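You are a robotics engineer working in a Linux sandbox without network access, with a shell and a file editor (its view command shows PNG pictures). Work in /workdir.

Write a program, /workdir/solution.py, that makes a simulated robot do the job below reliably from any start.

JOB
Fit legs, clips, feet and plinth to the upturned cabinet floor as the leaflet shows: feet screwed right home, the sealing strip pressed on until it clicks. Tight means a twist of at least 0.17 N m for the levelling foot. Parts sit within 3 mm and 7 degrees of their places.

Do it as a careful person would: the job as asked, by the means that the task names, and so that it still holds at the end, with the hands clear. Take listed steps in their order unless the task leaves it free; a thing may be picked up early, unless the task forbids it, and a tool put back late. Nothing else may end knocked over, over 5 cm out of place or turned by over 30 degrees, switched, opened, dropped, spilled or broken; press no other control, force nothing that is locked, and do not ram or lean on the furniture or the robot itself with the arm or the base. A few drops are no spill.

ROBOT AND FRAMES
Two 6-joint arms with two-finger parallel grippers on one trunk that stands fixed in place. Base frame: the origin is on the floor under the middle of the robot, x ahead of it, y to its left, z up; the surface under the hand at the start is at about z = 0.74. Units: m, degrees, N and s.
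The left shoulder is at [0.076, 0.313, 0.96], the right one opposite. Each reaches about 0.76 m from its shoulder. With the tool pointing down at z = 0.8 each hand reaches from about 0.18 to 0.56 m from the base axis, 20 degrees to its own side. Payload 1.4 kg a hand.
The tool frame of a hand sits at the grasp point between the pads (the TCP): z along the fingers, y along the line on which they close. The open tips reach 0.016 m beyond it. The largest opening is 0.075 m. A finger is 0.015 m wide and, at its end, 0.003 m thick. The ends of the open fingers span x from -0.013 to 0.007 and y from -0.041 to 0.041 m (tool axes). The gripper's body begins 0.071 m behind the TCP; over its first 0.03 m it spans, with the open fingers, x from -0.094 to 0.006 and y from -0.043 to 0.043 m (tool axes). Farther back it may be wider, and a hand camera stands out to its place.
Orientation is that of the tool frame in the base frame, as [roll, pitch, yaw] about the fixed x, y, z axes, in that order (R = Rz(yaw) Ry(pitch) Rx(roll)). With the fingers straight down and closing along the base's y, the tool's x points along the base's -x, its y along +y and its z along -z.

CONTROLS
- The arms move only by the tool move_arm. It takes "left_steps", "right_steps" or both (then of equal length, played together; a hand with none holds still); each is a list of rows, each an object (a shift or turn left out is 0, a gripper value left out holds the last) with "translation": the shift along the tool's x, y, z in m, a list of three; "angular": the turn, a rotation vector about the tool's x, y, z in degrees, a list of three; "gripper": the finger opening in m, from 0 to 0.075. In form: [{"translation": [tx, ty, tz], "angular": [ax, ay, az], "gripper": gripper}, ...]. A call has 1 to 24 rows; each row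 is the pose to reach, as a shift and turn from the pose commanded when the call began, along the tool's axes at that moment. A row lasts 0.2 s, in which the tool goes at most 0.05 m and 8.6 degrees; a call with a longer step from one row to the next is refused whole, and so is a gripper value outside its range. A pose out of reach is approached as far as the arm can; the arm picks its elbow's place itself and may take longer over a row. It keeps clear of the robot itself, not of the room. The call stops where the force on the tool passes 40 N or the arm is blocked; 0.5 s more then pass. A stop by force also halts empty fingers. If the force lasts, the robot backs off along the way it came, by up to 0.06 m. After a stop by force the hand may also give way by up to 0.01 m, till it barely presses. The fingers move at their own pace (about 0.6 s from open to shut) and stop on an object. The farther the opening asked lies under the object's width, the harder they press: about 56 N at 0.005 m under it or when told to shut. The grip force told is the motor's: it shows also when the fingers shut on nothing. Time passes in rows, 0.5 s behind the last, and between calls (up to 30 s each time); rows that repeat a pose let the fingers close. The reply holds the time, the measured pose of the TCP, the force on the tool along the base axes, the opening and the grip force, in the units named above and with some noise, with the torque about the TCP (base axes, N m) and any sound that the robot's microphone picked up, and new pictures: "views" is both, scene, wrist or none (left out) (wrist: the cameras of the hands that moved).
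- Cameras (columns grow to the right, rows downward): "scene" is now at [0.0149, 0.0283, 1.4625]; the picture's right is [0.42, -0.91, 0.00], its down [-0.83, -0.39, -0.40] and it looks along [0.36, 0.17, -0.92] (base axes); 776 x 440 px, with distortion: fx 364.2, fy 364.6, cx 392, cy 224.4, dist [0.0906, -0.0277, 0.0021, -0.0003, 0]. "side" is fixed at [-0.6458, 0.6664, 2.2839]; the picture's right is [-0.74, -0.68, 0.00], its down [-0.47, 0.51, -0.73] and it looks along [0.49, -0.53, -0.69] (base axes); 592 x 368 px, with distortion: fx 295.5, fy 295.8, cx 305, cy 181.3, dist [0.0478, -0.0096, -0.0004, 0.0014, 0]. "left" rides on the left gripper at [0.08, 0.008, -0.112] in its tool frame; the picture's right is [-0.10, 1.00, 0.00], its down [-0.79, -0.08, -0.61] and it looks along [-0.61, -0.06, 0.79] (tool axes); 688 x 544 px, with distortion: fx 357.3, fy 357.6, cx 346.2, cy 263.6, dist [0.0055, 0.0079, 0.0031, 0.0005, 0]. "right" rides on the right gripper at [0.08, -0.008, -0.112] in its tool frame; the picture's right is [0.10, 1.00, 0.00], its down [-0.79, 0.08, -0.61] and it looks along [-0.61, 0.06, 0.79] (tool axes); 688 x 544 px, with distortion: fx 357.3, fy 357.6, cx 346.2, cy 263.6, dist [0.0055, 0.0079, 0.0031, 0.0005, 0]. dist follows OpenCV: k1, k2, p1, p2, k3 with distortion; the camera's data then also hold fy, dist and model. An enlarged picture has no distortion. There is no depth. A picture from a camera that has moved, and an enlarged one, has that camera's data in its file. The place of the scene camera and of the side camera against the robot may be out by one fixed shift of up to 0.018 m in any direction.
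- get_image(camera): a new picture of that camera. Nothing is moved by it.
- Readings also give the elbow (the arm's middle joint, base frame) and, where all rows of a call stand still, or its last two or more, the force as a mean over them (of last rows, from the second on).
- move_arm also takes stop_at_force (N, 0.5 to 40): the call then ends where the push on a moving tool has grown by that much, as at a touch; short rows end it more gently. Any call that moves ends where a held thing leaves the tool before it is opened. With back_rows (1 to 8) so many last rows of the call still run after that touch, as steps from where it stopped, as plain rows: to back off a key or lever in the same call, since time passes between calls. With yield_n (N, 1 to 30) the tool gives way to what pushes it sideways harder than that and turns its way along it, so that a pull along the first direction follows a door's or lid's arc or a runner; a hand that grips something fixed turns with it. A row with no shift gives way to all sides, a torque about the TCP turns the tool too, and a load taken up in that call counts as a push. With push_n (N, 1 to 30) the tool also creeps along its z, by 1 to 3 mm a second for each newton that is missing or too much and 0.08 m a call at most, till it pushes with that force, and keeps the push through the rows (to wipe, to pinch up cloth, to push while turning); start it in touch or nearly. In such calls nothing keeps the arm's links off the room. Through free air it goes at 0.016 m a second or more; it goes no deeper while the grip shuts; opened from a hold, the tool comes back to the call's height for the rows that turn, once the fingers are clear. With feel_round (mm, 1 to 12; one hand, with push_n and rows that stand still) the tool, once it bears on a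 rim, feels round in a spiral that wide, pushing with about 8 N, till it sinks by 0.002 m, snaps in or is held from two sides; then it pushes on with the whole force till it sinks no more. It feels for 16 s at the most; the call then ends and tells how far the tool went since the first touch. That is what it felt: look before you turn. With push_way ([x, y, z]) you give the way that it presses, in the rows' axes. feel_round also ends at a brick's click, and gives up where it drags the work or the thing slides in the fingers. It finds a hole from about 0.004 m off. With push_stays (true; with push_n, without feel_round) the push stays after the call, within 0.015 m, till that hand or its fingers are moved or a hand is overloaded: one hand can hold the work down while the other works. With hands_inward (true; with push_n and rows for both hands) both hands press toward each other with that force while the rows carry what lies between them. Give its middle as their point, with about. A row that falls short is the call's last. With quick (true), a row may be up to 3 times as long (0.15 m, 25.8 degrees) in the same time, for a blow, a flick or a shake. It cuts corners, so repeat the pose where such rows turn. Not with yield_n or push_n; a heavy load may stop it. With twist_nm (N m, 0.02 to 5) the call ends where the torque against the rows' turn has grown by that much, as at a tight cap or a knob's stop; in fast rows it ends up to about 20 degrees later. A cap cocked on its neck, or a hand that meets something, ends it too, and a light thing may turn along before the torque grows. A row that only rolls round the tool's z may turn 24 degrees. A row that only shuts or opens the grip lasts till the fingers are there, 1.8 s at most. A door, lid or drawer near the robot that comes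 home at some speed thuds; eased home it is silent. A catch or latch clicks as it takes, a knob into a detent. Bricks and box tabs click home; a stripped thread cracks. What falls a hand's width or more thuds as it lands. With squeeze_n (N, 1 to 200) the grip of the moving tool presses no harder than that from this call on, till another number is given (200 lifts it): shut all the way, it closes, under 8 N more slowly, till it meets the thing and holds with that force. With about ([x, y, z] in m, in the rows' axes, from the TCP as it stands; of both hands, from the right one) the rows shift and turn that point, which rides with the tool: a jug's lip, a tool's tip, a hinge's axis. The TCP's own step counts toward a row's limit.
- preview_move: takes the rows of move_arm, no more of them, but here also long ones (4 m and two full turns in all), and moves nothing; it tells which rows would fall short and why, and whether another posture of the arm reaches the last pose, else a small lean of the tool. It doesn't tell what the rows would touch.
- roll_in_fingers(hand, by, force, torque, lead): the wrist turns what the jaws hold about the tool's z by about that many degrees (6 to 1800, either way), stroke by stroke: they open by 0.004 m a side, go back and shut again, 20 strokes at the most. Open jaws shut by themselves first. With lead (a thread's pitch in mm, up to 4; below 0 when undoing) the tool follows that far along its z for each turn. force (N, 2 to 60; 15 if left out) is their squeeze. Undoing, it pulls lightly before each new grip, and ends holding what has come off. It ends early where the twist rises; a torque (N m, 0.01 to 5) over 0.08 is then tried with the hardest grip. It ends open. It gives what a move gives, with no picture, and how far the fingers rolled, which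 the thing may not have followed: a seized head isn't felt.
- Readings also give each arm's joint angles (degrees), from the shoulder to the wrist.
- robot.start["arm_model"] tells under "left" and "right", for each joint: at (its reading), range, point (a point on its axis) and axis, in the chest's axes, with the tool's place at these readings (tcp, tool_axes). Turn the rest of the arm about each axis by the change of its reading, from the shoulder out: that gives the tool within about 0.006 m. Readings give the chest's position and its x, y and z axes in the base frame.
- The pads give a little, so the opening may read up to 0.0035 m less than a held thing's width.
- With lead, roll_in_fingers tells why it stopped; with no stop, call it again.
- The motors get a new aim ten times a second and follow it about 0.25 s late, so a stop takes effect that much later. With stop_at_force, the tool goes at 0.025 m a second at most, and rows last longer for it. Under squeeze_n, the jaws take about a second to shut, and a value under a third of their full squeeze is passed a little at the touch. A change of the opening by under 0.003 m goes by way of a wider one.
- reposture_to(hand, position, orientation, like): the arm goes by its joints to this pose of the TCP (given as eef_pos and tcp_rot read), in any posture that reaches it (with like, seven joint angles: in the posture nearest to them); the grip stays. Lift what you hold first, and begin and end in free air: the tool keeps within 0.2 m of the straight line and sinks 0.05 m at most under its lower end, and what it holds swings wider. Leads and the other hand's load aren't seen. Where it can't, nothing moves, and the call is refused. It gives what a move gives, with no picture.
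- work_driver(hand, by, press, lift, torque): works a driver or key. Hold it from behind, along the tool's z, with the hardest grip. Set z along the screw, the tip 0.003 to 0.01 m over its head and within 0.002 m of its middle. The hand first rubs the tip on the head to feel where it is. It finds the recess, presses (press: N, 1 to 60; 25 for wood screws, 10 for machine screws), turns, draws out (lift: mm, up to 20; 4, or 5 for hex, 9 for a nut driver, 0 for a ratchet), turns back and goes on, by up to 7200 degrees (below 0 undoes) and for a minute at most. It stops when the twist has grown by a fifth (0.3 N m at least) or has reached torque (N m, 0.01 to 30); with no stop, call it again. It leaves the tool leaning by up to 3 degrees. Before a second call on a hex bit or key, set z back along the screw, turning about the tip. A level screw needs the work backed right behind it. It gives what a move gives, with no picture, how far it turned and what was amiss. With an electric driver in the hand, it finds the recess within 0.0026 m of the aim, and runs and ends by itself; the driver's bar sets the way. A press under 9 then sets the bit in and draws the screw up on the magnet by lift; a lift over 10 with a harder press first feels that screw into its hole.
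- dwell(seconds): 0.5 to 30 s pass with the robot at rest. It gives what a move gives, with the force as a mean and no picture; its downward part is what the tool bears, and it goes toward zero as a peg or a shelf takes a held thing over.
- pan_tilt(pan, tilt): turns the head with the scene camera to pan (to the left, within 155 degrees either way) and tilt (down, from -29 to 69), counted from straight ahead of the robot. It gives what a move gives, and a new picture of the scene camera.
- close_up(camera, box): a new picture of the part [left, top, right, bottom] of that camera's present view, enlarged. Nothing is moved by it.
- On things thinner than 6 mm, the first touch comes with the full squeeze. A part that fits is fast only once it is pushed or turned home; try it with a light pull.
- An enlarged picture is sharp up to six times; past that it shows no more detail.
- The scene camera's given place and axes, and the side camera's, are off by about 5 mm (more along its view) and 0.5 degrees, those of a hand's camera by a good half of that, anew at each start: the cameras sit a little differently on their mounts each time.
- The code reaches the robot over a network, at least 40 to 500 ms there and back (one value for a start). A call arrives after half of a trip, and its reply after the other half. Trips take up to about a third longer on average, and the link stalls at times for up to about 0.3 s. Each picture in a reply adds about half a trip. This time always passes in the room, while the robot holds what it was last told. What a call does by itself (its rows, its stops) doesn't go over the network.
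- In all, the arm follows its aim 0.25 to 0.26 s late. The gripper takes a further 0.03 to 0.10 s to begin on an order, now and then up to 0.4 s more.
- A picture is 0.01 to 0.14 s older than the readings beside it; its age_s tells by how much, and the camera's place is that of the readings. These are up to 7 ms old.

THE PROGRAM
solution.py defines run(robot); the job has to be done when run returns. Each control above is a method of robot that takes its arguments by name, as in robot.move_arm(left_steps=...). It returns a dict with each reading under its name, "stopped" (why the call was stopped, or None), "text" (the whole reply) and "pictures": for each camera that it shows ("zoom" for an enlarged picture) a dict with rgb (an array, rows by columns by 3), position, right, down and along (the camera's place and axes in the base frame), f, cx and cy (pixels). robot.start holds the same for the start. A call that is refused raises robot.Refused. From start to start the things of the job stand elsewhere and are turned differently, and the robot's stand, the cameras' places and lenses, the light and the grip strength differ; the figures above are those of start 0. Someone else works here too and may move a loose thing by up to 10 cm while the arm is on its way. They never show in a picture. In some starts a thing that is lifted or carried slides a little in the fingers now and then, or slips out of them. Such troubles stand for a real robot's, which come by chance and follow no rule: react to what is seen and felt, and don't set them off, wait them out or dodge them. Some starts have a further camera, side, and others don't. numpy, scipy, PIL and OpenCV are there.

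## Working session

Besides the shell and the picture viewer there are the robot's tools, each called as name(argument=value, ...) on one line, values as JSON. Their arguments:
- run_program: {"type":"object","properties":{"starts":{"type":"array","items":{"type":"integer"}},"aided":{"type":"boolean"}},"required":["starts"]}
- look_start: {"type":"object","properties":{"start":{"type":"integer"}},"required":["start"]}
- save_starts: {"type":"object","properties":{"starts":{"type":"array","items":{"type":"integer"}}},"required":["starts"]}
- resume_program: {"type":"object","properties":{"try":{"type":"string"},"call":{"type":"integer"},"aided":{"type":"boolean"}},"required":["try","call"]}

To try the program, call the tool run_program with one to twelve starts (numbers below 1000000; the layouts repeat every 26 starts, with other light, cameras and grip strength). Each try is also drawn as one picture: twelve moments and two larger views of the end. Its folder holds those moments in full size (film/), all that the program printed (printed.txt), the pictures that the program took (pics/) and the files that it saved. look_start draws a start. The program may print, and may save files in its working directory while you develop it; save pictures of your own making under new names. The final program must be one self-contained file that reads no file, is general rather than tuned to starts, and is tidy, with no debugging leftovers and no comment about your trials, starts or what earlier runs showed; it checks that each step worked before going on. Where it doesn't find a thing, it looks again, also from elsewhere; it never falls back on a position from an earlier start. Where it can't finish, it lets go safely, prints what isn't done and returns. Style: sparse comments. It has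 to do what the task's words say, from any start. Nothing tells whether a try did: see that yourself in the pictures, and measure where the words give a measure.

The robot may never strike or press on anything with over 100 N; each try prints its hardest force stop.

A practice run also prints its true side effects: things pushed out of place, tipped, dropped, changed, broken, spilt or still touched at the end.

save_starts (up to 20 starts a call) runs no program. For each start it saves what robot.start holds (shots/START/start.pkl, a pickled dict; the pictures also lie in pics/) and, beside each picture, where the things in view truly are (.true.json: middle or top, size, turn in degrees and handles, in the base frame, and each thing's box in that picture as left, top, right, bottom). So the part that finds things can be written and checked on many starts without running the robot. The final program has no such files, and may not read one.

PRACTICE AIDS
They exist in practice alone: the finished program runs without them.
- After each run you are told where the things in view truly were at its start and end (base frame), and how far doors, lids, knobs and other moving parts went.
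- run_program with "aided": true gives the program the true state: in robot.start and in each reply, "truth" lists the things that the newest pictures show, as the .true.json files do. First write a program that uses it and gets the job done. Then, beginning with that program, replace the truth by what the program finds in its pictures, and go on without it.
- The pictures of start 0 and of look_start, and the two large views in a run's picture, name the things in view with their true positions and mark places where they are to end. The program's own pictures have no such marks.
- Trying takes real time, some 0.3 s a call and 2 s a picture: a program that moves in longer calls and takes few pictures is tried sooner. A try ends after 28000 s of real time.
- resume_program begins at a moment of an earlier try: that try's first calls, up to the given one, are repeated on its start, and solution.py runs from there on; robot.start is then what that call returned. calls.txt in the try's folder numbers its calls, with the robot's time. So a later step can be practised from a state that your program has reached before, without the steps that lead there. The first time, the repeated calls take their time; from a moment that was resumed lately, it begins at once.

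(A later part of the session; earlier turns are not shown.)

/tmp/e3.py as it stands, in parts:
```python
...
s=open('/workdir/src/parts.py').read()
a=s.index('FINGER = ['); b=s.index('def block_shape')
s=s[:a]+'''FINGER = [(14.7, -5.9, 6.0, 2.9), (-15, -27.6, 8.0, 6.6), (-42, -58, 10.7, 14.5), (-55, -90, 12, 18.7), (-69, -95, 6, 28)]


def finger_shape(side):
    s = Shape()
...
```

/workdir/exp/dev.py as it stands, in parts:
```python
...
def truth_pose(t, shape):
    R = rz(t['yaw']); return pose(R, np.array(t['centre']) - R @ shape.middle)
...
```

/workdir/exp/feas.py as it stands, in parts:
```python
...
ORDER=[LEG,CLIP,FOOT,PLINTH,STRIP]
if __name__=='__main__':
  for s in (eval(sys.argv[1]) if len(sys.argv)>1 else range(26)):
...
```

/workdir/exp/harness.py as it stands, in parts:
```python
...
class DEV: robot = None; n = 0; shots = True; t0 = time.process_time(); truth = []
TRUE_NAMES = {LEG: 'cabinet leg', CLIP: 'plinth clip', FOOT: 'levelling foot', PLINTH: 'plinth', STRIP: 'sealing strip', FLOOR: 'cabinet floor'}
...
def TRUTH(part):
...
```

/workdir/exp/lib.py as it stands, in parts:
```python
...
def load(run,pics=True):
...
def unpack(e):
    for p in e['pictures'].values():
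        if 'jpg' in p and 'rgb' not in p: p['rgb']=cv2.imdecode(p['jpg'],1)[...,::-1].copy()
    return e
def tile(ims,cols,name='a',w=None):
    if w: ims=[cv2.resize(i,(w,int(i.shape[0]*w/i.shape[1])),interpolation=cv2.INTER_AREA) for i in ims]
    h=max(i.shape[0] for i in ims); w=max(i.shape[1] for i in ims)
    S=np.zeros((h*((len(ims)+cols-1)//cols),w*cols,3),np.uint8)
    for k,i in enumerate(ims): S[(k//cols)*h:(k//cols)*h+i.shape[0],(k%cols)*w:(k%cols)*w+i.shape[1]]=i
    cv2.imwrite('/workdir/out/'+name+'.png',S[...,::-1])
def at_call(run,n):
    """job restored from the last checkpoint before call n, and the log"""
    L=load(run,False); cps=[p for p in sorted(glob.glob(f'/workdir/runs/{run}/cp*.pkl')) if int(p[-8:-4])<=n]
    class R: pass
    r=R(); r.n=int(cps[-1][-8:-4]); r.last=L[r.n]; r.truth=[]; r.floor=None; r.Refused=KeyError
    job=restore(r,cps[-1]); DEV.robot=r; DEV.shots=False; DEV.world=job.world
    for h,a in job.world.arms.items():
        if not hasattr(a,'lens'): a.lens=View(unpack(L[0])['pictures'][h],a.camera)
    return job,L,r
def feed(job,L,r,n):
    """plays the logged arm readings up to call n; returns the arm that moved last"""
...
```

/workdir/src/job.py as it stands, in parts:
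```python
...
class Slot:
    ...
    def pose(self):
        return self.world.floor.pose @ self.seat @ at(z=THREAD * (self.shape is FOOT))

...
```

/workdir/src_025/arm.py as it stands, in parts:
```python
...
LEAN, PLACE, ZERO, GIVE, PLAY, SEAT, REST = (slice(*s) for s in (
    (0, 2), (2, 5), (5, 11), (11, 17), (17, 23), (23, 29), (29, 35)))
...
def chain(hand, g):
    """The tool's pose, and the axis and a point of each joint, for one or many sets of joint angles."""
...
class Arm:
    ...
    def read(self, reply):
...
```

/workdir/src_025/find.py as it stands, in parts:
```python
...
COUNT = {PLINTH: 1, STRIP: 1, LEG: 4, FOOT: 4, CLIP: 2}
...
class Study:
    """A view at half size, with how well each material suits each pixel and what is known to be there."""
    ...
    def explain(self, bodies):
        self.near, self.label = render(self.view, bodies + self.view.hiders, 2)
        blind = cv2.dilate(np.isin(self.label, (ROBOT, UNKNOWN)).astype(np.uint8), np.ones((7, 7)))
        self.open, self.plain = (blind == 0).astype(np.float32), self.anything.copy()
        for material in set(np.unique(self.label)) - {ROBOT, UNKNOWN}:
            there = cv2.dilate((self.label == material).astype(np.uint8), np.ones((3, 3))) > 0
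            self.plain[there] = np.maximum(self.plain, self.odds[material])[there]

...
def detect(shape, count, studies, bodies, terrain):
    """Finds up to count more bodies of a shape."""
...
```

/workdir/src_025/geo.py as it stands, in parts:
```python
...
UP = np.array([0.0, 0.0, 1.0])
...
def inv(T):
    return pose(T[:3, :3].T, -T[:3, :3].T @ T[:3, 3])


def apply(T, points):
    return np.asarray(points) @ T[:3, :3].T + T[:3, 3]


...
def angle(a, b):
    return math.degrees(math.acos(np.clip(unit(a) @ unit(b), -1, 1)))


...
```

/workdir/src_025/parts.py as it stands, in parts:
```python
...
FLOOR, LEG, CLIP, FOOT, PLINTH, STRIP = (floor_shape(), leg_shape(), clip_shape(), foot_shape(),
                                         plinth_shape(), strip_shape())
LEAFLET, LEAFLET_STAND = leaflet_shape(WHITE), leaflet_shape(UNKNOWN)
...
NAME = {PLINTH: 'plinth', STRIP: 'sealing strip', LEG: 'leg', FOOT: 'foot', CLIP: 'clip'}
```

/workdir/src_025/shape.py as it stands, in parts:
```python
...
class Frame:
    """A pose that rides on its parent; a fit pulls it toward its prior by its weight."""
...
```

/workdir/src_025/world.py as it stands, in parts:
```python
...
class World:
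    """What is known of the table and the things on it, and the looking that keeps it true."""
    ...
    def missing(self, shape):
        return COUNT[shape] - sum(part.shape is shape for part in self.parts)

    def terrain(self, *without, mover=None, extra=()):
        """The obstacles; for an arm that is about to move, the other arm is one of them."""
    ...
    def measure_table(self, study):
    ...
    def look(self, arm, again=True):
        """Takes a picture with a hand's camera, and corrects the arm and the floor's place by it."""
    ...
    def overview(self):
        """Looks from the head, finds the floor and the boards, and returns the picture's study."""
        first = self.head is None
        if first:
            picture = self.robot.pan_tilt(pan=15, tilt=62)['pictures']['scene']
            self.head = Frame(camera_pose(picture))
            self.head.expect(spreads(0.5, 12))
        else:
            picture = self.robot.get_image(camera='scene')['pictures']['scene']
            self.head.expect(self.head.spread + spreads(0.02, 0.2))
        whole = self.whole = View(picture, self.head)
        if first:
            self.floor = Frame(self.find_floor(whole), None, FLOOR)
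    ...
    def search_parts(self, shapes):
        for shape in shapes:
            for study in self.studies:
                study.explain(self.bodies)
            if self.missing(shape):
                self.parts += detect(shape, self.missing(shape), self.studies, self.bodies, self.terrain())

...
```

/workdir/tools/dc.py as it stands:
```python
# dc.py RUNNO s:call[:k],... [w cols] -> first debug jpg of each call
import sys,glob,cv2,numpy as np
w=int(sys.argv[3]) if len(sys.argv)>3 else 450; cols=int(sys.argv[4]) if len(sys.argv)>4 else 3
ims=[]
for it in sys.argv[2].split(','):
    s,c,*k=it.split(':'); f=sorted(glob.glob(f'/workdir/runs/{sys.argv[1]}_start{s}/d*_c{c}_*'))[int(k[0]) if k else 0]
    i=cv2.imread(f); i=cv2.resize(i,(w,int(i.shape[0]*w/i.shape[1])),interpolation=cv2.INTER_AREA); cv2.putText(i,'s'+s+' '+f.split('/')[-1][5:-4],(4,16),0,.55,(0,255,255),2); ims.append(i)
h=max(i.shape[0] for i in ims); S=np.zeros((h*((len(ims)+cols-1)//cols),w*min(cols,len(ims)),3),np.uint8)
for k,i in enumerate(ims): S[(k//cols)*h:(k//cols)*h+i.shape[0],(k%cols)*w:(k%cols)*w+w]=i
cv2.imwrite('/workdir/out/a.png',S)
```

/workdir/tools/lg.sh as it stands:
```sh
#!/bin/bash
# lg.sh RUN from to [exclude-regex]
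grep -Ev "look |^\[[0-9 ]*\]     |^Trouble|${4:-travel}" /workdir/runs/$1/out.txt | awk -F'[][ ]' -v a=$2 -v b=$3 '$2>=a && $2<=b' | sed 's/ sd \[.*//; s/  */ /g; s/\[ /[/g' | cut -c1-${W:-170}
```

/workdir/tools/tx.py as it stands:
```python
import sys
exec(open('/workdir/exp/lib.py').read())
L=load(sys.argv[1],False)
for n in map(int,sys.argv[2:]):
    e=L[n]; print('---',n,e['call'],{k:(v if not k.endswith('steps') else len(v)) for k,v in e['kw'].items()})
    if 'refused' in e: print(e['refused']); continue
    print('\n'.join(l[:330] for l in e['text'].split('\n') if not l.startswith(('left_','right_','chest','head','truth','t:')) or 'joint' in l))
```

View /workdir/out/a.png

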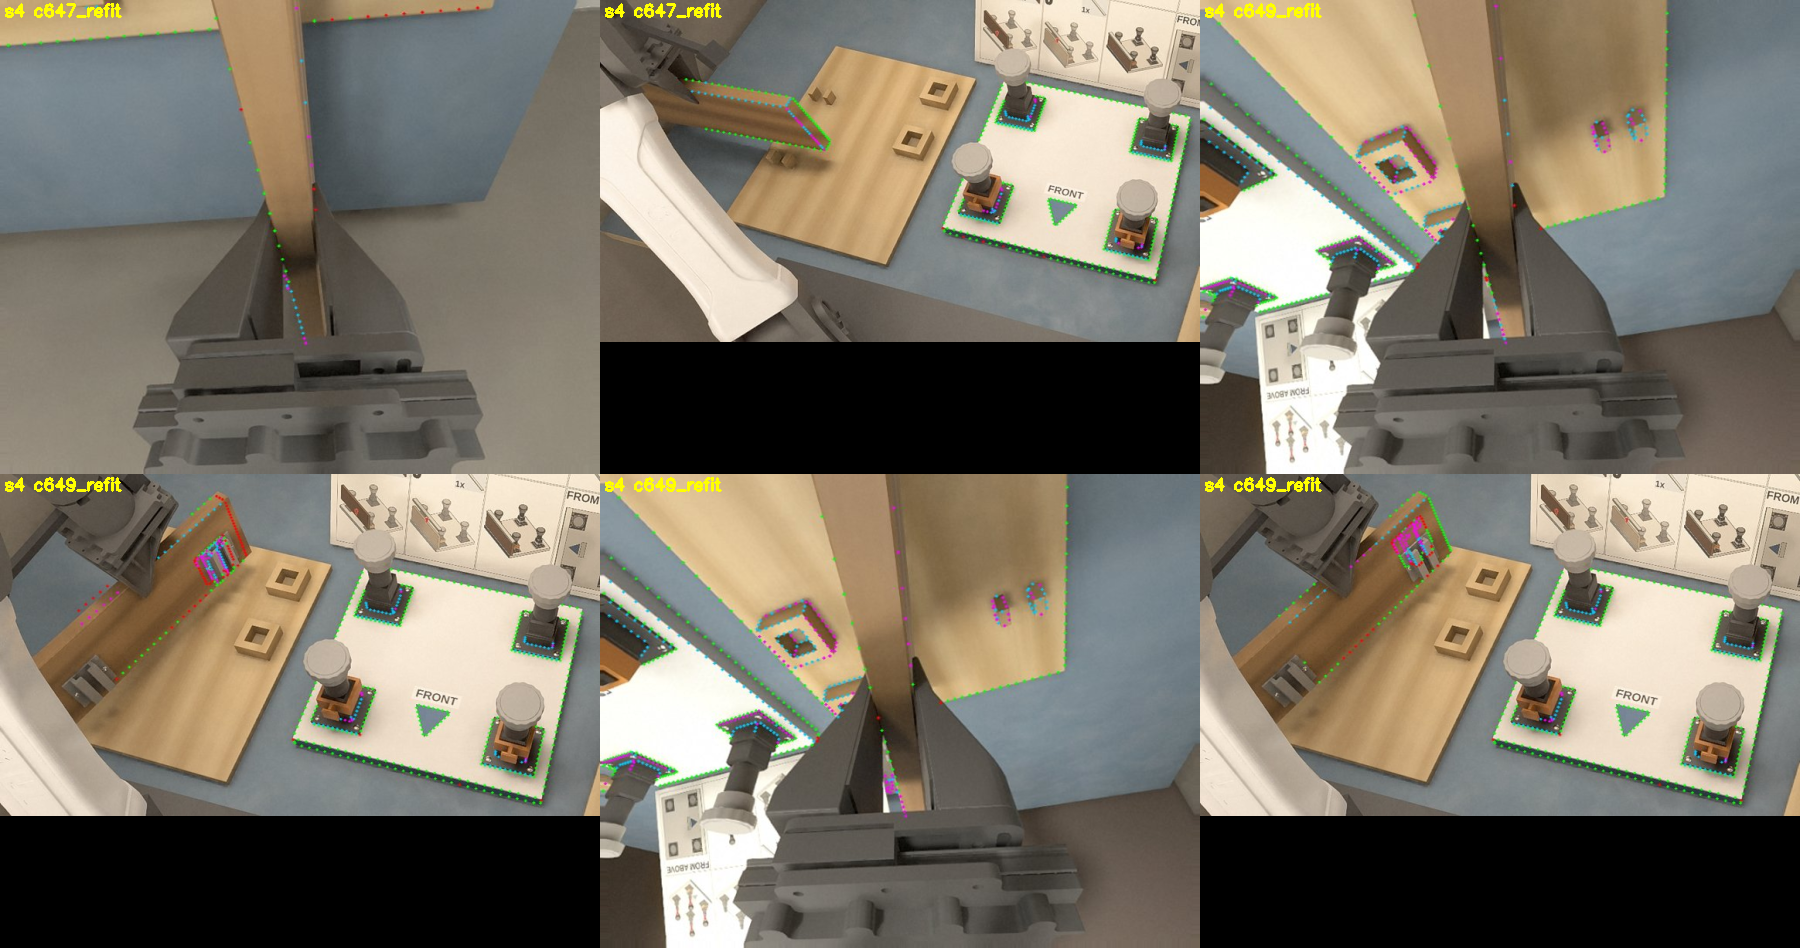

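```bash
cd /workdir && W=150 tools/lg.sh 025_start15 436 530 "travel|entry" | cut -c1-150 | head -70
```

```text
[442 872] stage -3 [0. 3. 0.] [-2.27 3.89 4.48] F [-0.7 1.5 3.4] M [0.06 0. -0.01] ['the left forearm leant on something, up to 15 N']
[447 878] stage -3 [0. -3. 0.] [-1.47 0.75 6.13] F [0.8 -0.6 3.8] M [-0.01 0.06 -0.03] ['the left forearm leant on something, up to 26 N']
[452 884] stage -3 [3. 0. 0.] [-0.34 3.52 5.76] F [-0.5 0. 4.5] M [0. 0.01 -0.01] ['the left forearm leant on something, up to 24 N']
[457 890] stage -3 [-3. 0. 0.] [-5.2 1.86 5.3 ] F [0.2 0.9 3.1] M [0. 0.02 0.04] ['the left forearm leant on something, up to 23 N']
[462 897] stage -3 [0. 1.2 0. ] [-0.63 3.31 4.26] F [-0.5 0.5 4.2] M [0.04 0.02 0.02] ['the left forearm leant on something, up to 22 N']
[467 903] stage -3 [0. -1.2 0. ] [-2.51 2.39 5.92] F [-0.8 -0.1 3.4] M [0.01 0.02 0. ] ['the left forearm leant on something, up to 23 N']
[467 903] TROUBLE the foot does not go in <- advance:2218 deliver:2363 insert:2438 lower:2473
[472 909] DELIVER foot left [('insert', 11.2), ('insert', 7.7)]
[473 913] refit foot 0.95 87 score 58 [-0.34 1.76 -0. -1.66 -0.43 0.51]
[476 916] refit foot 0.87 83 score 48 [-0.4 1.92 -0.01 -1.74 -0.47 0.47]
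[481 922] stage -3 [0. 0. 0.] [-2.89 1.72 9.42] F [-0.8 1.2 3.6] M [0.04 0.01 0.02] ['the left forearm leant on something, up to 27 N']
[486 928] stage -3 [0. 3. 0.] [-3.95 3.13 9.18] F [0. -0.1 3.9] M [-0.02 -0.02 -0.02] ['the left forearm leant on something, up to 25 N']
[491 934] stage -3 [0. -3. 0.] [-3.04 -0.83 8.35] F [-0.5 0.3 4.9] M [0.03 0.07 -0.03] ['the left forearm leant on something, up to 25 N']
[496 940] stage -3 [3. 0. 0.] [-2.79 2.26 11.04] F [-0.6 0.6 4. ] M [0.02 0.06 -0.01] ['the left forearm leant on something, up to 30 N']
[501 947] stage -3 [-3. 0. 0.] [-6.24 0.77 7.32] F [-0.1 -1.2 3.5] M [0.04 -0.01 0.01] ['the left forearm leant on something, up to 23 N']
[506 953] stage -3 [0. 1.2 0. ] [-3.3 2.45 9.3 ] F [-0.2 0.1 4.4] M [0.01 0.02 0.03] ['the left forearm leant on something, up to 31 N']
[511 959] stage -3 [0. -1.2 0. ] [-2.86 0.84 9.55] F [-0.2 0.4 3.5] M [0.01 0.05 0.01] ['the left forearm leant on something, up to 26 N']
[511 959] TROUBLE the foot does not go in <- advance:2218 deliver:2363 insert:2438 lower:2473
[516 965] DELIVER foot left [('set_down', inf)]
[516 965] TROUBLE no place for the foot <- advance:2218 deliver:2362
[518 968] DELIVER foot left [('set_down', inf)]
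[518 968] TROUBLE no place for the foot <- advance:2218 deliver:2362
[520 971] DELIVER foot left [('set_down', inf)]
[520 971] TROUBLE no place for the foot <- advance:2218 deliver:2362
[522 974] DELIVER foot left [('set_down', inf)]
[522 974] TROUBLE no place for the foot <- advance:2218 deliver:2362
[524 978] DELIVER foot left [('set_down', inf)]
[524 978] TROUBLE no place for the foot <- advance:2218 deliver:2362
[526 981] DELIVER foot left [('set_down', inf)]
[526 981] TROUBLE no place for the foot <- advance:2218 deliver:2362
[528 984] DELIVER foot left [('set_down', inf)]
[530 986] DELIVER foot left [('set_down', inf)]
```

```bash
cd /workdir && W=160 tools/lg.sh 025_start25 100 200 "travel|entry|stage" | head -48; python3 tools/dc.py 025 25:112,25:113,25:114 600 3
```

```text
[111 269] refit leg 1.00 18 score 54 [-0.17 -0.27 0.03 0.16 -0.43 -0.26]
[111 269] FITTED leg truth: d [-1. -1. -0.] tilt 0/0
[111 269] FETCH leg [0.24 0.16 0.76] right cost 24.8 truth: d [189. -7. 50.] tilt 0/100
[113 281] examine: hidden
[114 285] examine: hidden
[115 287] examine: hidden
[115 287] plan right cost 25.5 grasp [-6.69 1.79 70. ] w 28/40 tilt in part 60 world 40 take 7.1
[116 295] examine: hidden
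[121 302] at [-0.01 0.16 -0.26 -1.22 0.5 -0.28] [-0.3 -1.6 0.6]
[122 303] shut 0.0 of 27.8 42.8 [-0.5 -0.8 0.4]
[122 303] TROUBLE the fingers did not shut on the leg as they should <- advance:2224 fetch:2260 take:2277 shut:2292
[131 312] overview ['0.90 237', '0.86 114', '0.94 113'] [0.52 0.26 0.74] -92.16324241104972
[131 312] REPORT cpu 80 extent [0.26 -0.36 1.09 0.88] missing {}
[131 312] FETCH leg [0.24 0.16 0.76] left cost 26.6 truth: d [190. -7. 50.] tilt 0/100
[132 322] examine: hidden
[133 325] examine: hidden
[134 327] examine: hidden
[134 327] plan left cost 28.0 grasp [-7.46 2. 68.07] w 28/40 tilt in part 75 world 25 take 8.5
[135 335] examine: hidden
[140 341] at [0.19 -0.07 0.11 0.38 1.07 0.36] [0.2 0.3 0.8]
[141 342] shut 0.0 of 27.8 43.0 [-0.9 -0.4 0.4]
[141 342] TROUBLE the fingers did not shut on the leg as they should <- advance:2224 fetch:2260 take:2277 shut:2292
[151 353] overview ['0.91 237', '0.87 114', '0.92 113'] [0.52 0.26 0.74] -92.15746273670165
[151 353] REPORT cpu 91 extent [0.26 -0.36 1.09 0.88] missing {}
[151 353] FETCH leg [0.24 0.16 0.76] right cost 31.1 truth: d [190. -7. 50.] tilt 0/100
[152 364] examine: hidden
[153 366] examine: hidden
[154 370] examine: hidden
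[154 370] plan right cost 31.5 grasp [-6.69 1.79 70. ] w 28/40 tilt in part 60 world 40 take 13.1
[155 377] examine: hidden
[160 384] at [-0.05 0.16 -0.26 -0.91 -0.08 0.47] [-0.8 0.4 -0.4]
[161 385] shut 0.0 of 27.8 43.4 [0.8 0.2 -0.5]
[161 385] TROUBLE the fingers did not shut on the leg as they should <- advance:2224 fetch:2260 take:2277 shut:2292
[170 394] overview ['0.90 237', '0.87 114', '0.95 113'] [0.52 0.26 0.74] -92.17717313187755
[170 394] REPORT cpu 103 extent [0.26 -0.36 1.09 0.88] missing {}
[170 394] FETCH leg [0.24 0.16 0.76] right cost 29.7 truth: d [190. -7. 50.] tilt 0/100
[171 405] examine: hidden
[172 408] examine: hidden
[173 412] examine: hidden
[173 412] plan right cost 29.8 grasp [-2.58 1.15 34.37] w 40/55 tilt in part 89 world 14 take 6.8
[174 419] examine: hidden
[179 426] TROUBLE the right arm stopped: out of reach <- advance:2224 fetch:2260 take:2271 line:974 follow:968 send:938
[190 437] overview ['0.89 237', '0.86 114', '0.95 113'] [0.52 0.26 0.74] -92.16765292573119
[190 437] REPORT cpu 114 extent [0.26 -0.36 1.09 0.88] missing {}
[190 437] FETCH leg [0.24 0.16 0.76] left cost 32.0 truth: d [190. -7. 50.] tilt 0/100
[191 448] examine: hidden
[192 451] examine leg q 1.23 ev 0.65 moved [-0.22 3.44 -1.25] 153 deg truth: d [189. -11. 51.] tilt 0/97
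[193 455] examine leg q 1.30 ev 0.82 moved [-1.37 -2.41 5.61] 155 deg truth: d [190. -9. 46.] tilt 0/97Traceback (most recent call last):
  File "/workdir/tools/dc.py", line 6, in <module>
    s,c,*k=it.split(':'); f=sorted(glob.glob(f'/workdir/runs/{sys.argv[1]}_start{s}/d*_c{c}_*'))[int(k[0]) if k else 0]
                            ~~~~~~~~~~~~~~~~~~~~~~~~~~~~~~~~~~~~~~~~~~~~~~~~~~~~~~~~~~~~~~~~~~~~^^^^^^^^^^^^^^^^^^^^^^^
IndexError: list index out of range
```

```bash
cd /workdir && W=170 tools/lg.sh 025_start15 415 440 "entry" | head -20; python3 tools/tx.py 025_start15 437 | cut -c1-300; grep -c "leant on" runs/02[1-5]*/out.txt | grep -v ":0"; grep -h "leant on" runs/02[1-5]*/out.txt | sed 's/.*\[.the/the/' | sed 's/up to.*//' | sort | uniq -c; cat > exp/t1.py <<'E'
exec(open('/workdir/exp/lib.py').read())
np.set_printoptions(precision=0,suppress=True,linewidth=200)
job,L,r=at_call('025_start15',437); w=job.world; feed(job,L,r,437); a=w.arms['left']
print(np.degrees(a.g), a.pose[:3,3]*1e3); print(apply(a.base,chain('left',a.g+a.errors[ZERO])[2])*1e3); print(w.slab.pose[:3,3]*1e3, w.floor.pose[:3,3]*1e3)
for p in w.parts: print(NAME[p.shape],p.middle*1e3,p.parent is not None)
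ims=[]
for n in range(410,475):
    for k,p in unpack(L[n])['pictures'].items(): print(n,k); ims.append(p['rgb'])
tile(ims[:6],3,w=600)
E
python3 exp/t1.py; ls runs/025_start15/film 2>/dev/null | head -3; ls runs/025_start15/*.png
```

```text
[415 834] examine foot q 1.72 ev 0.98 moved [0.08 -0.21 -0.3 ] 2 deg truth: d [-3. 1. -0.] tilt 70/69
[422 843] at [-0.23 -0.26 0.13 0.08 0.33 0.38] [-1.2 -0.6 0.8]
[423 845] shut 47.7 of 49.0 50.9 [-3.8 -0.5 -0.1]
[424 847] refit foot 0.89 88 score 54 [-0.48 1.96 -0.01 -1.43 -0.5 0.72]
[424 847] DELIVER foot left [('insert', 7.1), ('insert', 7.7)]
[424 847] travel left [0.52 0.18 0.9 ] 2 cut 0.0
[425 853] refit foot 0.92 86 score 53 [-0.42 1.72 -0. -1.61 -0.45 0.54]
[428 856] refit foot 0.88 77 score 48 [-0.38 1.71 0. -1.43 -0.34 0.68]
[433 861] stage -3 [0. 0. 0.] [-1.27 1.61 4.03] F [-1.2 0.7 2.8] M [0.07 0.05 -0.01] ['the left forearm leant on something, up to 19 N']
--- 437 move_arm {'left_steps': 2}
left_joint angles: [33.3, 46.3, 0.0, 120.6, -81.7, 158.4, -1.7]
right_joint angles: [-7.5, -20.7, 0.0, 77.5, 77.5, 91.4, 6.9]
left joints allow a turn about the tool's z of: [110.0, -50.0]
runs/025_start15/out.txt:14
     14 the left forearm leant on something, 
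[-33.  46. 120. -82. -68.   2.] [523. 172. 883.]
[[  53.  291.  959.]
 [  70.  280.  960.]
 [ 228.  175. 1144.]
 [ 325.  115.  919.]
 [ 387.   75.  924.]
 [ 387.   75.  924.]]
[ 5. -8. -1.] [428.  87. 740.]
plinth [399. 607. 755.] False
sealing strip [ 404. -397.  748.] False
leg [332.  -3. 808.] True
leg [525. 177. 808.] True
leg [541.  18. 808.] True
leg [316. 157. 808.] True
foot [332.  -3. 856.] True
foot [525. 173. 875.] True
foot [316. 157. 856.] True
foot [ 609. -199.  763.] False
clip [315. 162. 791.] True
clip [524. 183. 792.] True
412 left
413 left
414 left
415 left
424 left
425 left
428 left
473 left
00_0s.png
01_37s.png
02_87s.png
runs/025_start15/film.png
```

View /workdir/out/a.png

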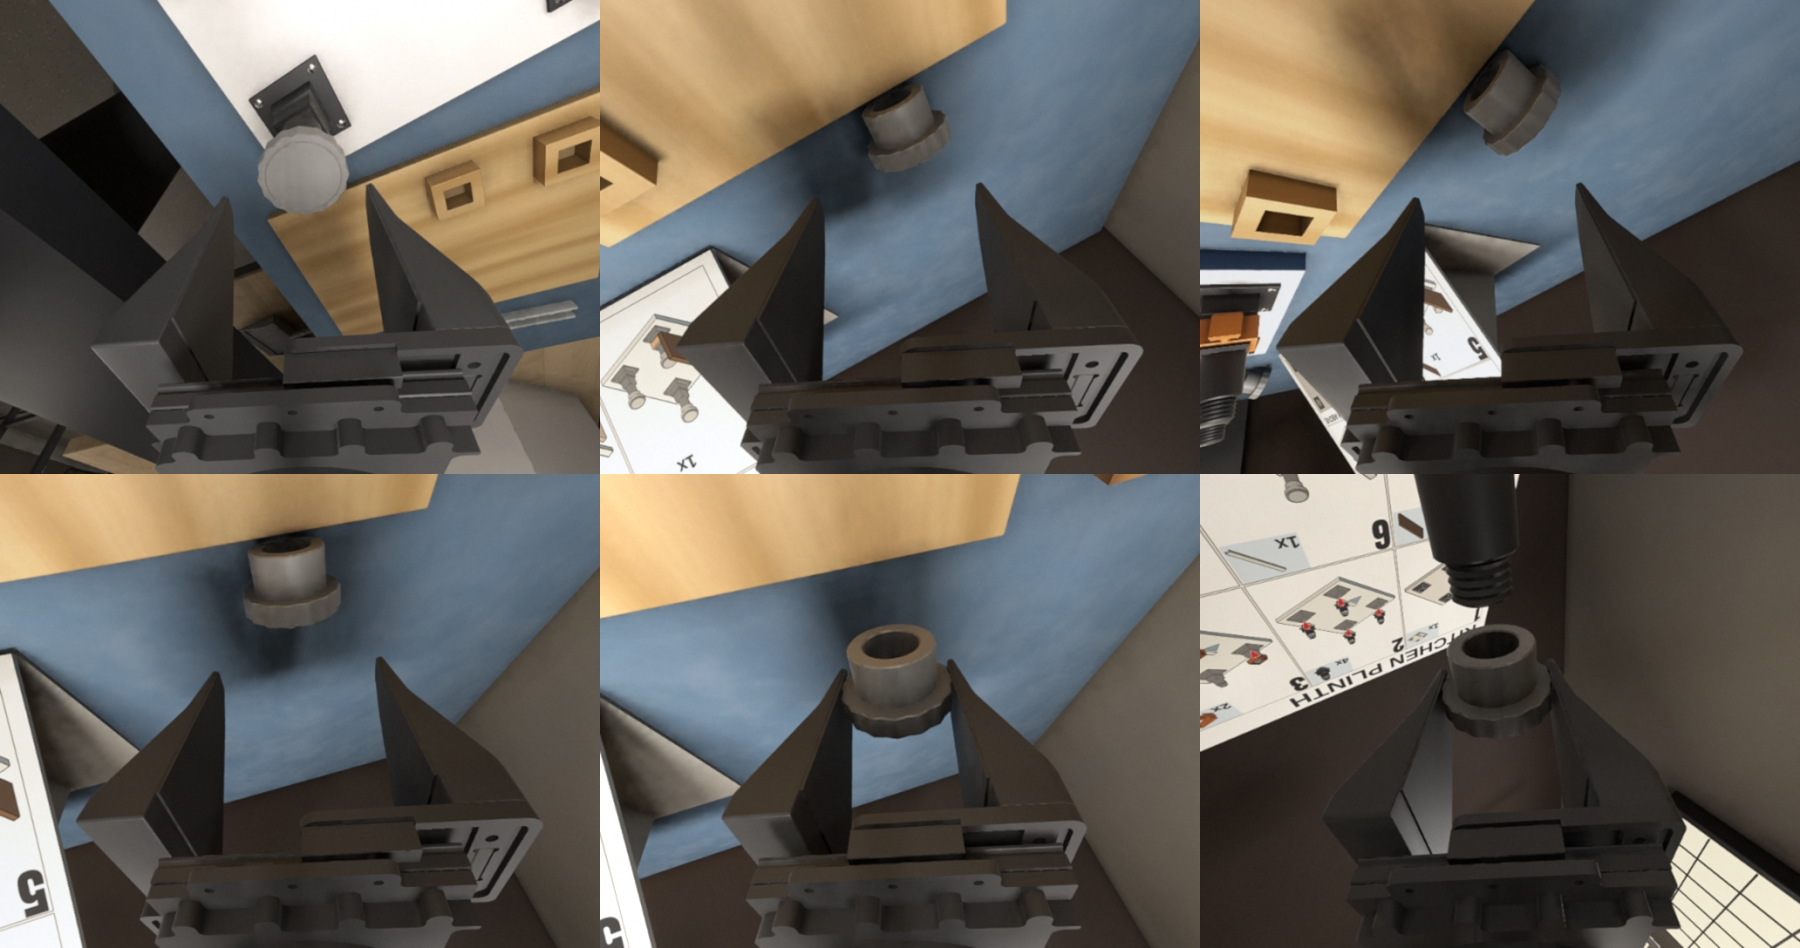

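```bash
cd /workdir && W=200 tools/lg.sh 025_start25 0 24 "travel" | head -30; cat > exp/t1.py <<'E'
exec(open('/workdir/exp/lib.py').read())
np.set_printoptions(precision=0,suppress=True,linewidth=200)
job,L,r=at_call('025_start25',25); w=job.world
for p in w.parts: print(NAME[p.shape],p.middle*1e3,p.parent is not None, '%.0f'%angle(p.pose[:3,2],UP))
for t in L[1]['truth']: print(t['name'],np.array(t['centre'])*1e3,t['tilt'])
ims=[]
for n in list(range(1,20))+[113,114,192]:
    for k,p in unpack(L[n])['pictures'].items():
        if k in('scene','left','right'): im=p['rgb'].copy(); cv2.putText(im,str(n),(5,30),0,1,(255,255,0),2); ims.append(im)
tile(ims[:12],4,w=480)
E
python3 exp/t1.py
```

```text
[9 9] overview ['0.90 198', '0.72 125', '0.85 124'] [0.52 0.26 0.74] -92.11203262858292
[18 46] REPORT cpu 27 extent [0.26 -0.36 1.09 0.88] missing {}
[18 46] FETCH leg [0.4 0.02 0.8 ] left cost 4.0 truth: d [1. -1. 0.] tilt 0/0
[20 73] examine leg q 1.53 ev 0.66 moved [0.19 0.09 -0.44] 1 deg truth: d [0. -1. 1.] tilt 0/1
[20 73] plan left cost 4.0 grasp [0.22 0.13 66.97] w 28/40 tilt in part 15 world 15 take 3.1
[21 77] examine leg q 1.50 ev 0.74 moved [-0.93 0.1 0.28] 1 deg truth: d [1. -1. 0.] tilt 0/0
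plinth [499. 777. 755.] False 90
sealing strip [ 412. -108.  759.] False 2
leg [584.  42. 801.] False 1
leg [398.  17. 799.] False 0
leg [407. 429. 759.] False 99
leg [245. 129. 756.] False 94
foot [633. 550. 769.] False 1
foot [370. 613. 768.] False 5
foot [ 530. -204.  755.] False 7
foot [620. -95. 773.] False 8
clip [344. 501. 761.] False 0
clip [274.  48. 750.] False 0
cabinet floor [509. 255. 759.] 0
cabinet leg [660. 410. 765.] 92
plinth clip [337. 495. 762.] 0
cabinet leg [578.  38. 801.] 0
plinth clip [267.  44. 750.] 0
cabinet leg [400. 426. 759.] 100
cabinet leg [391.  13. 799.] 0
plinth [492. 774. 754.] 90
levelling foot [626. 546. 767.] 0
levelling foot [625. -97. 767.] 0
levelling foot [362. 608. 767.] 0
levelling foot [ 523. -207.  755.] 0
sealing strip [ 415. -112.  759.] 0
parts board [462. -46. 755.] 0
parts board [485. 574. 756.] 0
```

View /workdir/out/a.png

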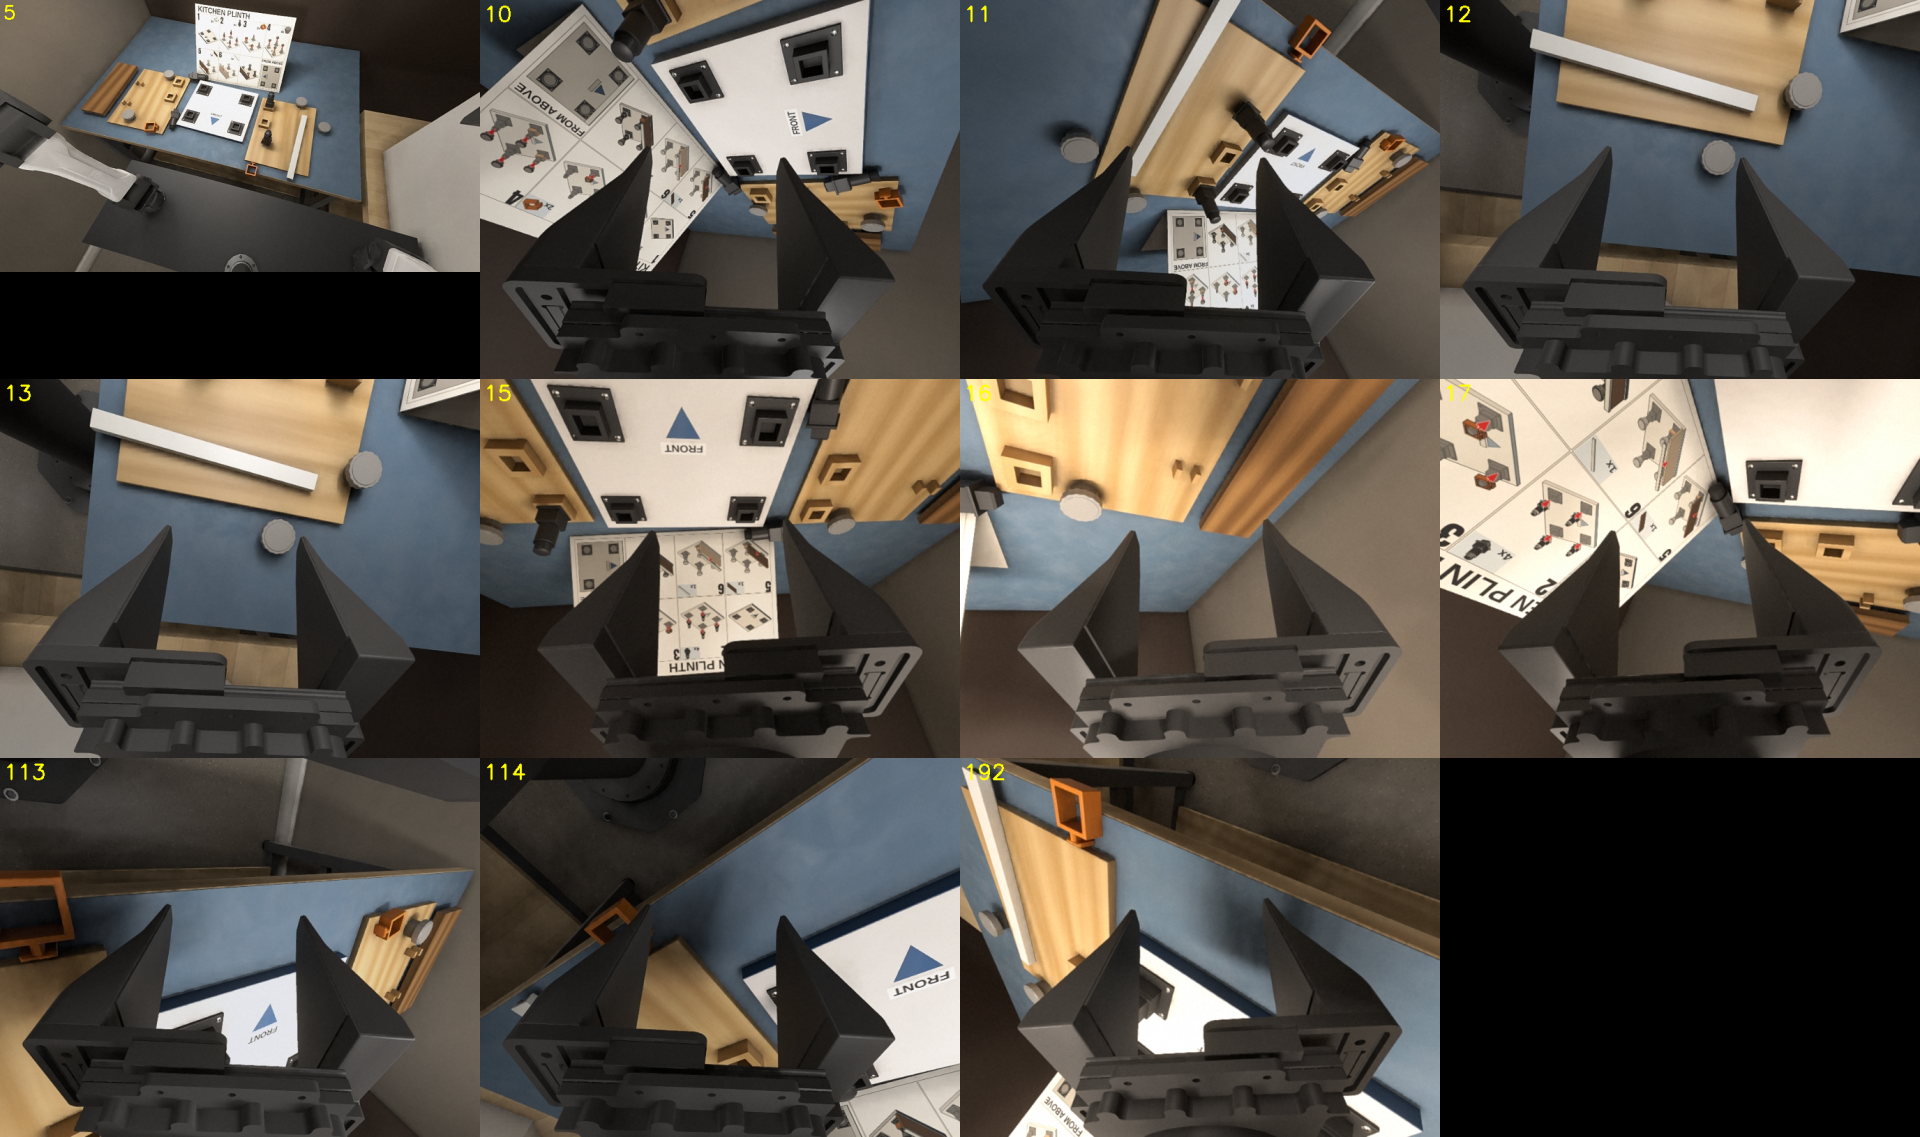

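```bash
cd /workdir && ls -t exp tools | head -60 | tr '\n' ' '; cat exp/dev.py; cat exp/harness.py
```

```text
exp: t1.py bench_long.py sl.py cl.py dry.py harness.py t8.py t7.py t6.py t5.py t4.py feas.py one.py survonly.py pathchk.py drift.py st2.py st.py lib.py tw.py lags.py why.py t11.py t10.py e10.py ed.py dev.py fd3.py all.sh fd2.py tn2.py tn1.py v2.py v1.py fd1.py fd0.py t9.py replay.py e9.py t3.py t2.py e6.py e8.py off.py e7.py ek1.py e5.py e4.py fing.py sh1.py shapes0.py e3.py cal2.py cal1.py e2.py util0.py e1.py kin0.py base0.py 
# ======== dev harness (not part of the final program)
import pickle, time, os, sys, traceback
np.set_printoptions(precision=2, suppress=True, linewidth=170)
class Logged:
    def __init__(s, robot):
        s._r = robot; s.Refused = robot.Refused; s.start = robot.start; s.n = 0; s.last = robot.start; s.truth = []; s.floor = None
        s.f = open('log.pkl', 'wb'); s._save('start', {}, robot.start)
    def _save(s, name, kw, r):
        e = dict(r) if isinstance(r, dict) else {'refused': str(r)}
        e['pictures'] = {c: {**{k: v for k, v in p.items() if k != 'rgb'}, 'jpg': cv2.imencode('.png', p['rgb'][..., ::-1], [cv2.IMWRITE_PNG_COMPRESSION, 1])[1]} for c, p in e.get('pictures', {}).items()}
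        e['call'], e['kw'] = name, kw
        pickle.dump(e, s.f); s.f.flush()
    def __getattr__(s, name):
        fn = getattr(s._r, name)
        def call(**kw):
            s.n += 1
            try: r = fn(**kw)
            except s.Refused as err:
                s._save(name, kw, err); raise
            s._save(name, kw, r)
            if 't' in r: s.last = r
            if r.get('truth') and r.get('pictures'):
                s.truth = r['truth'] + [t for t in s.truth if not any(u['name'] == t['name'] and np.linalg.norm(np.subtract(u['centre'], t['centre'])) < 0.02 for u in r['truth'])]
                s.floor = next((t for t in r['truth'] if t['name'] == 'cabinet floor'), s.floor)
            return r
        return call
def truth_pose(t, shape):
    R = rz(t['yaw']); return pose(R, np.array(t['centre']) - R @ shape.middle)
def down(p, yaw=0, tilt=0):
    return pose(rz(yaw) @ ry(180 - tilt), p)
def draw(view, traced, scale=1, gamma=0.7):
    im = (255 * (view.rgb / 255.) ** gamma).astype(np.uint8)
    im = cv2.resize(im, None, fx=scale, fy=scale, interpolation=cv2.INTER_CUBIC)
    for e in traced:
        if e.view is not view: continue
        ok = (e.trust > 0.15) & (abs(e.misses()) < 1.3)
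        for p, o, s in zip(e.pixels(), ok, e.strong):
            q = ((p + 0.5) * scale - 0.5) * 16
            cv2.circle(im, (int(q[0]), int(q[1])), 18, ((0, 255, 0) if s else (0, 200, 255)) if o else ((255, 0, 0) if s else (255, 0, 255)), -1, cv2.LINE_AA, 4)
    return im
def tw(A, B):
    t = twist(A, B); return np.r_[np.degrees(t[:3]), t[3:] * 1e3]

import os
# ======== dev hooks
class DEV: robot = None; n = 0; shots = True; t0 = time.process_time(); truth = []
TRUE_NAMES = {LEG: 'cabinet leg', CLIP: 'plinth clip', FOOT: 'levelling foot', PLINTH: 'plinth', STRIP: 'sealing strip', FLOOR: 'cabinet floor'}
def LOG(*a):
    r = DEV.robot
    print('[%d %.0f]' % (r.n, r.last.get('t', 0)) if r is not None else '', *a, flush=True)
def SHOT(view, traced, tag):
    if DEV.robot is None or not DEV.shots: return
    DEV.n += 1; cv2.imwrite('d%03d_c%d_%s.jpg' % (DEV.n, DEV.robot.n, tag), draw(view, list(traced or []) + list(getattr(view, 'traced', [])))[..., ::-1], [cv2.IMWRITE_JPEG_QUALITY, 85])
def HEARD(arm): return [l for l in arm.reply['text'].split('\n') if not l.startswith(('t:', 'left', 'right', 'chest', 'head', 'truth'))and len(l) < 200] or ''
def TRUTH(part):
    r = DEV.robot
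    if r is None: return ''
    T = [t for t in r.truth if t['name'] == TRUE_NAMES[part.shape]]
    if not T: return 'truth: none'
    t = min(T, key=lambda t: np.linalg.norm(np.array(t['centre']) - part.middle))
    f = r.floor; w = DEV.world.floor
    d = np.array(t['centre']) - part.middle if f is None else apply(w.pose @ inv(truth_pose(f, FLOOR)), t['centre']) - part.middle
    return 'truth: d %s tilt %.0f/%.0f' % ((d * 1e3).round(0), t['tilt'], angle(part.pose[:3, 2], UP))
def REPORT(world):
    LOG('REPORT cpu %.0f' % (time.process_time() - DEV.t0), 'extent', world.extent.ravel(), 'missing', {NAME[s]: world.missing(s) for s in COUNT if world.missing(s)})
    for p in world.loose(): LOG('   ', NAME[p.shape], p.middle, TRUTH(p))
def DEBUG(*a): pass
def KNOWN(robot): return dict(robot=robot, LEG=LEG, CLIP=CLIP, FOOT=FOOT, PLINTH=PLINTH, STRIP=STRIP, FLOOR=FLOOR, HAND=HAND, SLAB=SLAB, LEAFLET_STAND=LEAFLET_STAND)
CLASSES = ('Frame', 'Arm', 'Shape', 'World', 'Slot', 'Job', 'Planner', 'View', 'Grasps')
def CHECKPOINT(job):
    r = DEV.robot
    if r is None or not DEV.shots: return
    known = {id(v): k for k, v in KNOWN(r).items()}
    for a in job.world.arms.values(): a.reply = {**a.reply, 'pictures': {}}
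    for w in [job.world.whole] + [a.lens for a in job.world.arms.values()]: w.rgb = w.smooth = w.tones = None
    with open('cp%04d.pkl' % r.n, 'wb') as f:
        P = pickle.Pickler(f)
        P.persistent_id = lambda o: known.get(id(o)) or (('class', o.__name__) if isinstance(o, type) and o.__name__ in CLASSES else None)
        P.dump(job)
def restore(robot, path):
    U = pickle.Unpickler(open(path, 'rb')); K = {**KNOWN(robot), 'grasps': None}
    U.persistent_load = lambda k: globals()[k[1]] if isinstance(k, tuple) else K[k]
    job = U.load(); A = job.world.arms
    for a in A.values():
        for f, side in zip(a.fingers, (-1, 1)): f.shape = finger_shape(side)
        for f, b in zip(a.links, LINKS): f.shape = block_shape(ROBOT, *b)
    if not hasattr(A['left'], 'partner'):
        A['left'].partner, A['right'].partner = A['right'], A['left']; A['left'].mishaps = A['right'].mishaps = 0
        job.world.spread_table(job.world.extent); job.world.slab.shape = SLAB
        for s in job.slots:
            n = Slot(job.world, s.shape, s.seat); s.stages, s.step, s.way_in, s.free_turn, s.clicked = n.stages, n.step, n.way_in, FREE_TURN, False
    return job
def ONTROUBLE(job):
    e = sys.exc_info()[1]; tb = traceback.extract_tb(e.__traceback__)
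    LOG('TROUBLE', e, '<-', ' '.join('%s:%d' % (f.name, f.lineno) for f in tb[1:]))
PATIENCE = 7
def run(robot):
    import contextlib, resource, json
    robot = DEV.robot = Logged(robot)
    with open('out.txt', 'w') as f, contextlib.redirect_stdout(f):
        try:
            if robot.start['t'] > 1:
                path = open('/workdir/resume.txt').read().strip(); job = restore(robot, path); robot.n = int(path[-8:-4])
            else: job = Job(robot)
            DEV.world = job.world; job.run()
        except Exception: traceback.print_exc(file=f)
        LOG('END cpu %.0f mem %d' % (time.process_time() - DEV.t0, resource.getrusage(0).ru_maxrss // 1024))
    L = open('out.txt').read().split('\n')
    print('\n'.join([l.split('<-')[0][:90] for l in L if 'TROUBLE' in l][:6] + L[-3:]))
class Enough(Exception): pass
def ONLY(shapes):
    def advance(s):
        for sl in s.slots: sl.done = sl.shape not in shapes
        _advance(s)
    def insert(s, arm, slot, same):
        s.world.travel(arm, slot.pose @ at(*slot.way_in[0]) @ at(z=20) @ same @ inv(arm.load.local), views='wrist'); s.world.check_load(arm, True)
        LOG('READY', TRUTH(arm.load)); raise Enough()
    _advance = Job.advance; Job.advance = advance; Job.insert = insert
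if os.path.exists('/workdir/only.txt') and os.getcwd().startswith('/workdir/runs'): ONLY([PLINTH])
```

```bash
cd /workdir && cat > exp/sv.py <<'E'
exec(open('/workdir/exp/lib.py').read())
# replays the first survey of a run from its log: sv.py RUN... (V=1 shows every guess)
import io,contextlib
class Play:
    Refused=KeyError
    def __init__(s,L): s.L=L; s.n=0; s.start=unpack(L[0]); s.last=L[0]; s.truth=[]; s.floor=None
    def __getattr__(s,name):
        def call(**kw):
            s.n+=1; e=unpack(s.L[s.n]); assert e['call']==name,(s.n,name,e['call'])
            if 't' in e: s.last=e
            if e.get('truth') and e['pictures']: s.floor=next((t for t in e['truth'] if t['name']=='cabinet floor'),s.floor)
            return e
        return call
def surveyed(run):
    L=load(run,False); r=Play(L); DEV.robot=r; DEV.shots=False; w=DEV.world=World(r)
    end=int(sorted(glob.glob(f'/workdir/runs/{run}/cp*.pkl'))[0][-8:-4])
    class J: world=w
    first=next(i for i,e in enumerate(L) if e['call']=='pan_tilt'); feed(J,L,r,first-1)
    for a in w.arms.values(): a.read({**L[first-1],'pictures':{}})
    w.studies=[st:=w.overview()]; w.measure_table(st); st.explain(w.bodies)
    w.fixtures=[Frame(s.pose,None,LEAFLET_STAND) for s in detect(LEAFLET,1,[st],w.bodies,w.terrain())]; w.search_parts([PLINTH])
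    while r.n<end:
        a=feed(J,L,r,r.n+1)
        if a is not None and a.picture is not None: a.partner.read({**L[r.n],'pictures':{}}); w.studies.append(Study(w.look(a,False),w.bodies)); w.measure_table(w.studies[-1])
    r.truth=L[1]['truth'] if L[1].get('truth') else L[0]['truth']
    seen={(t['name'],tuple(np.round(t['centre'],2))):t for e in L[:end+1] for t in e.get('truth') or []}; r.truth=list(seen.values())
    w.parts=[]; return w,r
if __name__=='__main__':
  for run in sys.argv[1:]:
    with contextlib.redirect_stdout(io.StringIO()): w,r=surveyed(run)
    if os.environ.get('V'):
        _bg=best_guess
        def best_guess(g,st,*a,**k):
            b,q=_bg(g,st,*a,**k); print(NAME[b.shape],w.studies.index(st),len(g),(b.middle*1e3).round(),'q %.2f'%q,TRUTH(b)); return b,q
    t0=time.time(); w.search_parts(COUNT); bad=[]
    for p in w.parts:
        T=[t for t in r.truth if t['name']==TRUE_NAMES[p.shape]]; M=w.floor.pose@inv(truth_pose(r.floor,FLOOR))
        d=min((np.linalg.norm(apply(M,t['centre'])-p.middle)*1e3,abs(t['tilt']-angle(p.pose[:3,2],UP))) for t in T)
        if d[0]>12 or (d[1]>15 and p.shape is not CLIP): bad.append('%s %s d%.0f t%.0f'%(NAME[p.shape],(p.middle*1e3).round(),*d))
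    print(run,'%.0fs'%(time.time()-t0),'missing',{NAME[s]:w.missing(s) for s in COUNT if w.missing(s)},bad,flush=True)
E
V=1 python3 exp/sv.py 025_start25
```

```text
plinth 0 9 [499. 777. 755.] q 1.92 truth: d [ 1.  0. -1.] tilt 90/90
sealing strip 4 4 [ 412. -108.  759.] q 1.63 truth: d [10. -1. -0.] tilt 0/2
leg 5 9 [584.  42. 801.] q 1.76 truth: d [ 1. -1. -0.] tilt 0/1
leg 2 9 [398.  17. 799.] q 1.69 truth: d [ 1. -1.  0.] tilt 0/0
leg 0 8 [406. 430. 760.] q 1.54 truth: d [ 1. -1. -1.] tilt 100/98
leg 5 8 [616. -93. 792.] q 0.00 truth: d [-30. 134.   9.] tilt 0/29
leg 5 3 [639. 567. 746.] q 0.00 truth: d [  29. -154.   19.] tilt 92/112
leg 7 6 [666. 412. 765.] q 1.38 truth: d [2. 1. 0.] tilt 92/96
leg 0 6 [244. 132. 757.] q 1.43 truth: d [ 154. -116.   42.] tilt 0/95
leg 1 5 [399.  61. 795.] q 0.00 truth: d [ -1. -45.   4.] tilt 0/174
foot 3 6 [620. -94. 772.] q 1.41 truth: d [13.  0. -5.] tilt 0/2
foot 6 5 [633. 550. 769.] q 1.71 truth: d [ 1. -1. -2.] tilt 0/1
foot 0 6 [370. 613. 768.] q 1.60 truth: d [ 0. -1. -1.] tilt 0/5
foot 2 6 [ 530. -204.  755.] q 1.43 truth: d [ 0.  0. -0.] tilt 0/8
foot 6 6 [685. 433. 791.] q 0.00 truth: d [-52. 116. -24.] tilt 0/60
foot 0 5 [247. 540. 762.] q 1.11 truth: d [122.  71.   5.] tilt 0/71
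foot 3 6 [731.   8. 805.] q 0.00 truth: d [ -99. -102.  -38.] tilt 0/74
foot 4 6 [739.   9. 801.] q 0.00 truth: d [-107. -103.  -34.] tilt 0/69
foot 2 1 [ 325. -134.  774.] q 0.00 truth: d [205. -70. -19.] tilt 0/64
foot 0 4 [660. 435. 766.] q 0.00 truth: d [-26. 114.   1.] tilt 0/36
clip 0 9 [344. 501. 761.] q 1.76 truth: d [ 0. -3.  1.] tilt 0/0
clip 2 9 [274.  48. 750.] q 1.72 truth: d [ 1. -1. -1.] tilt 0/0
025_start25 19s missing {} ['leg [244. 132. 757.] d197 t95', 'foot [620. -94. 772.] d14 t2']
```

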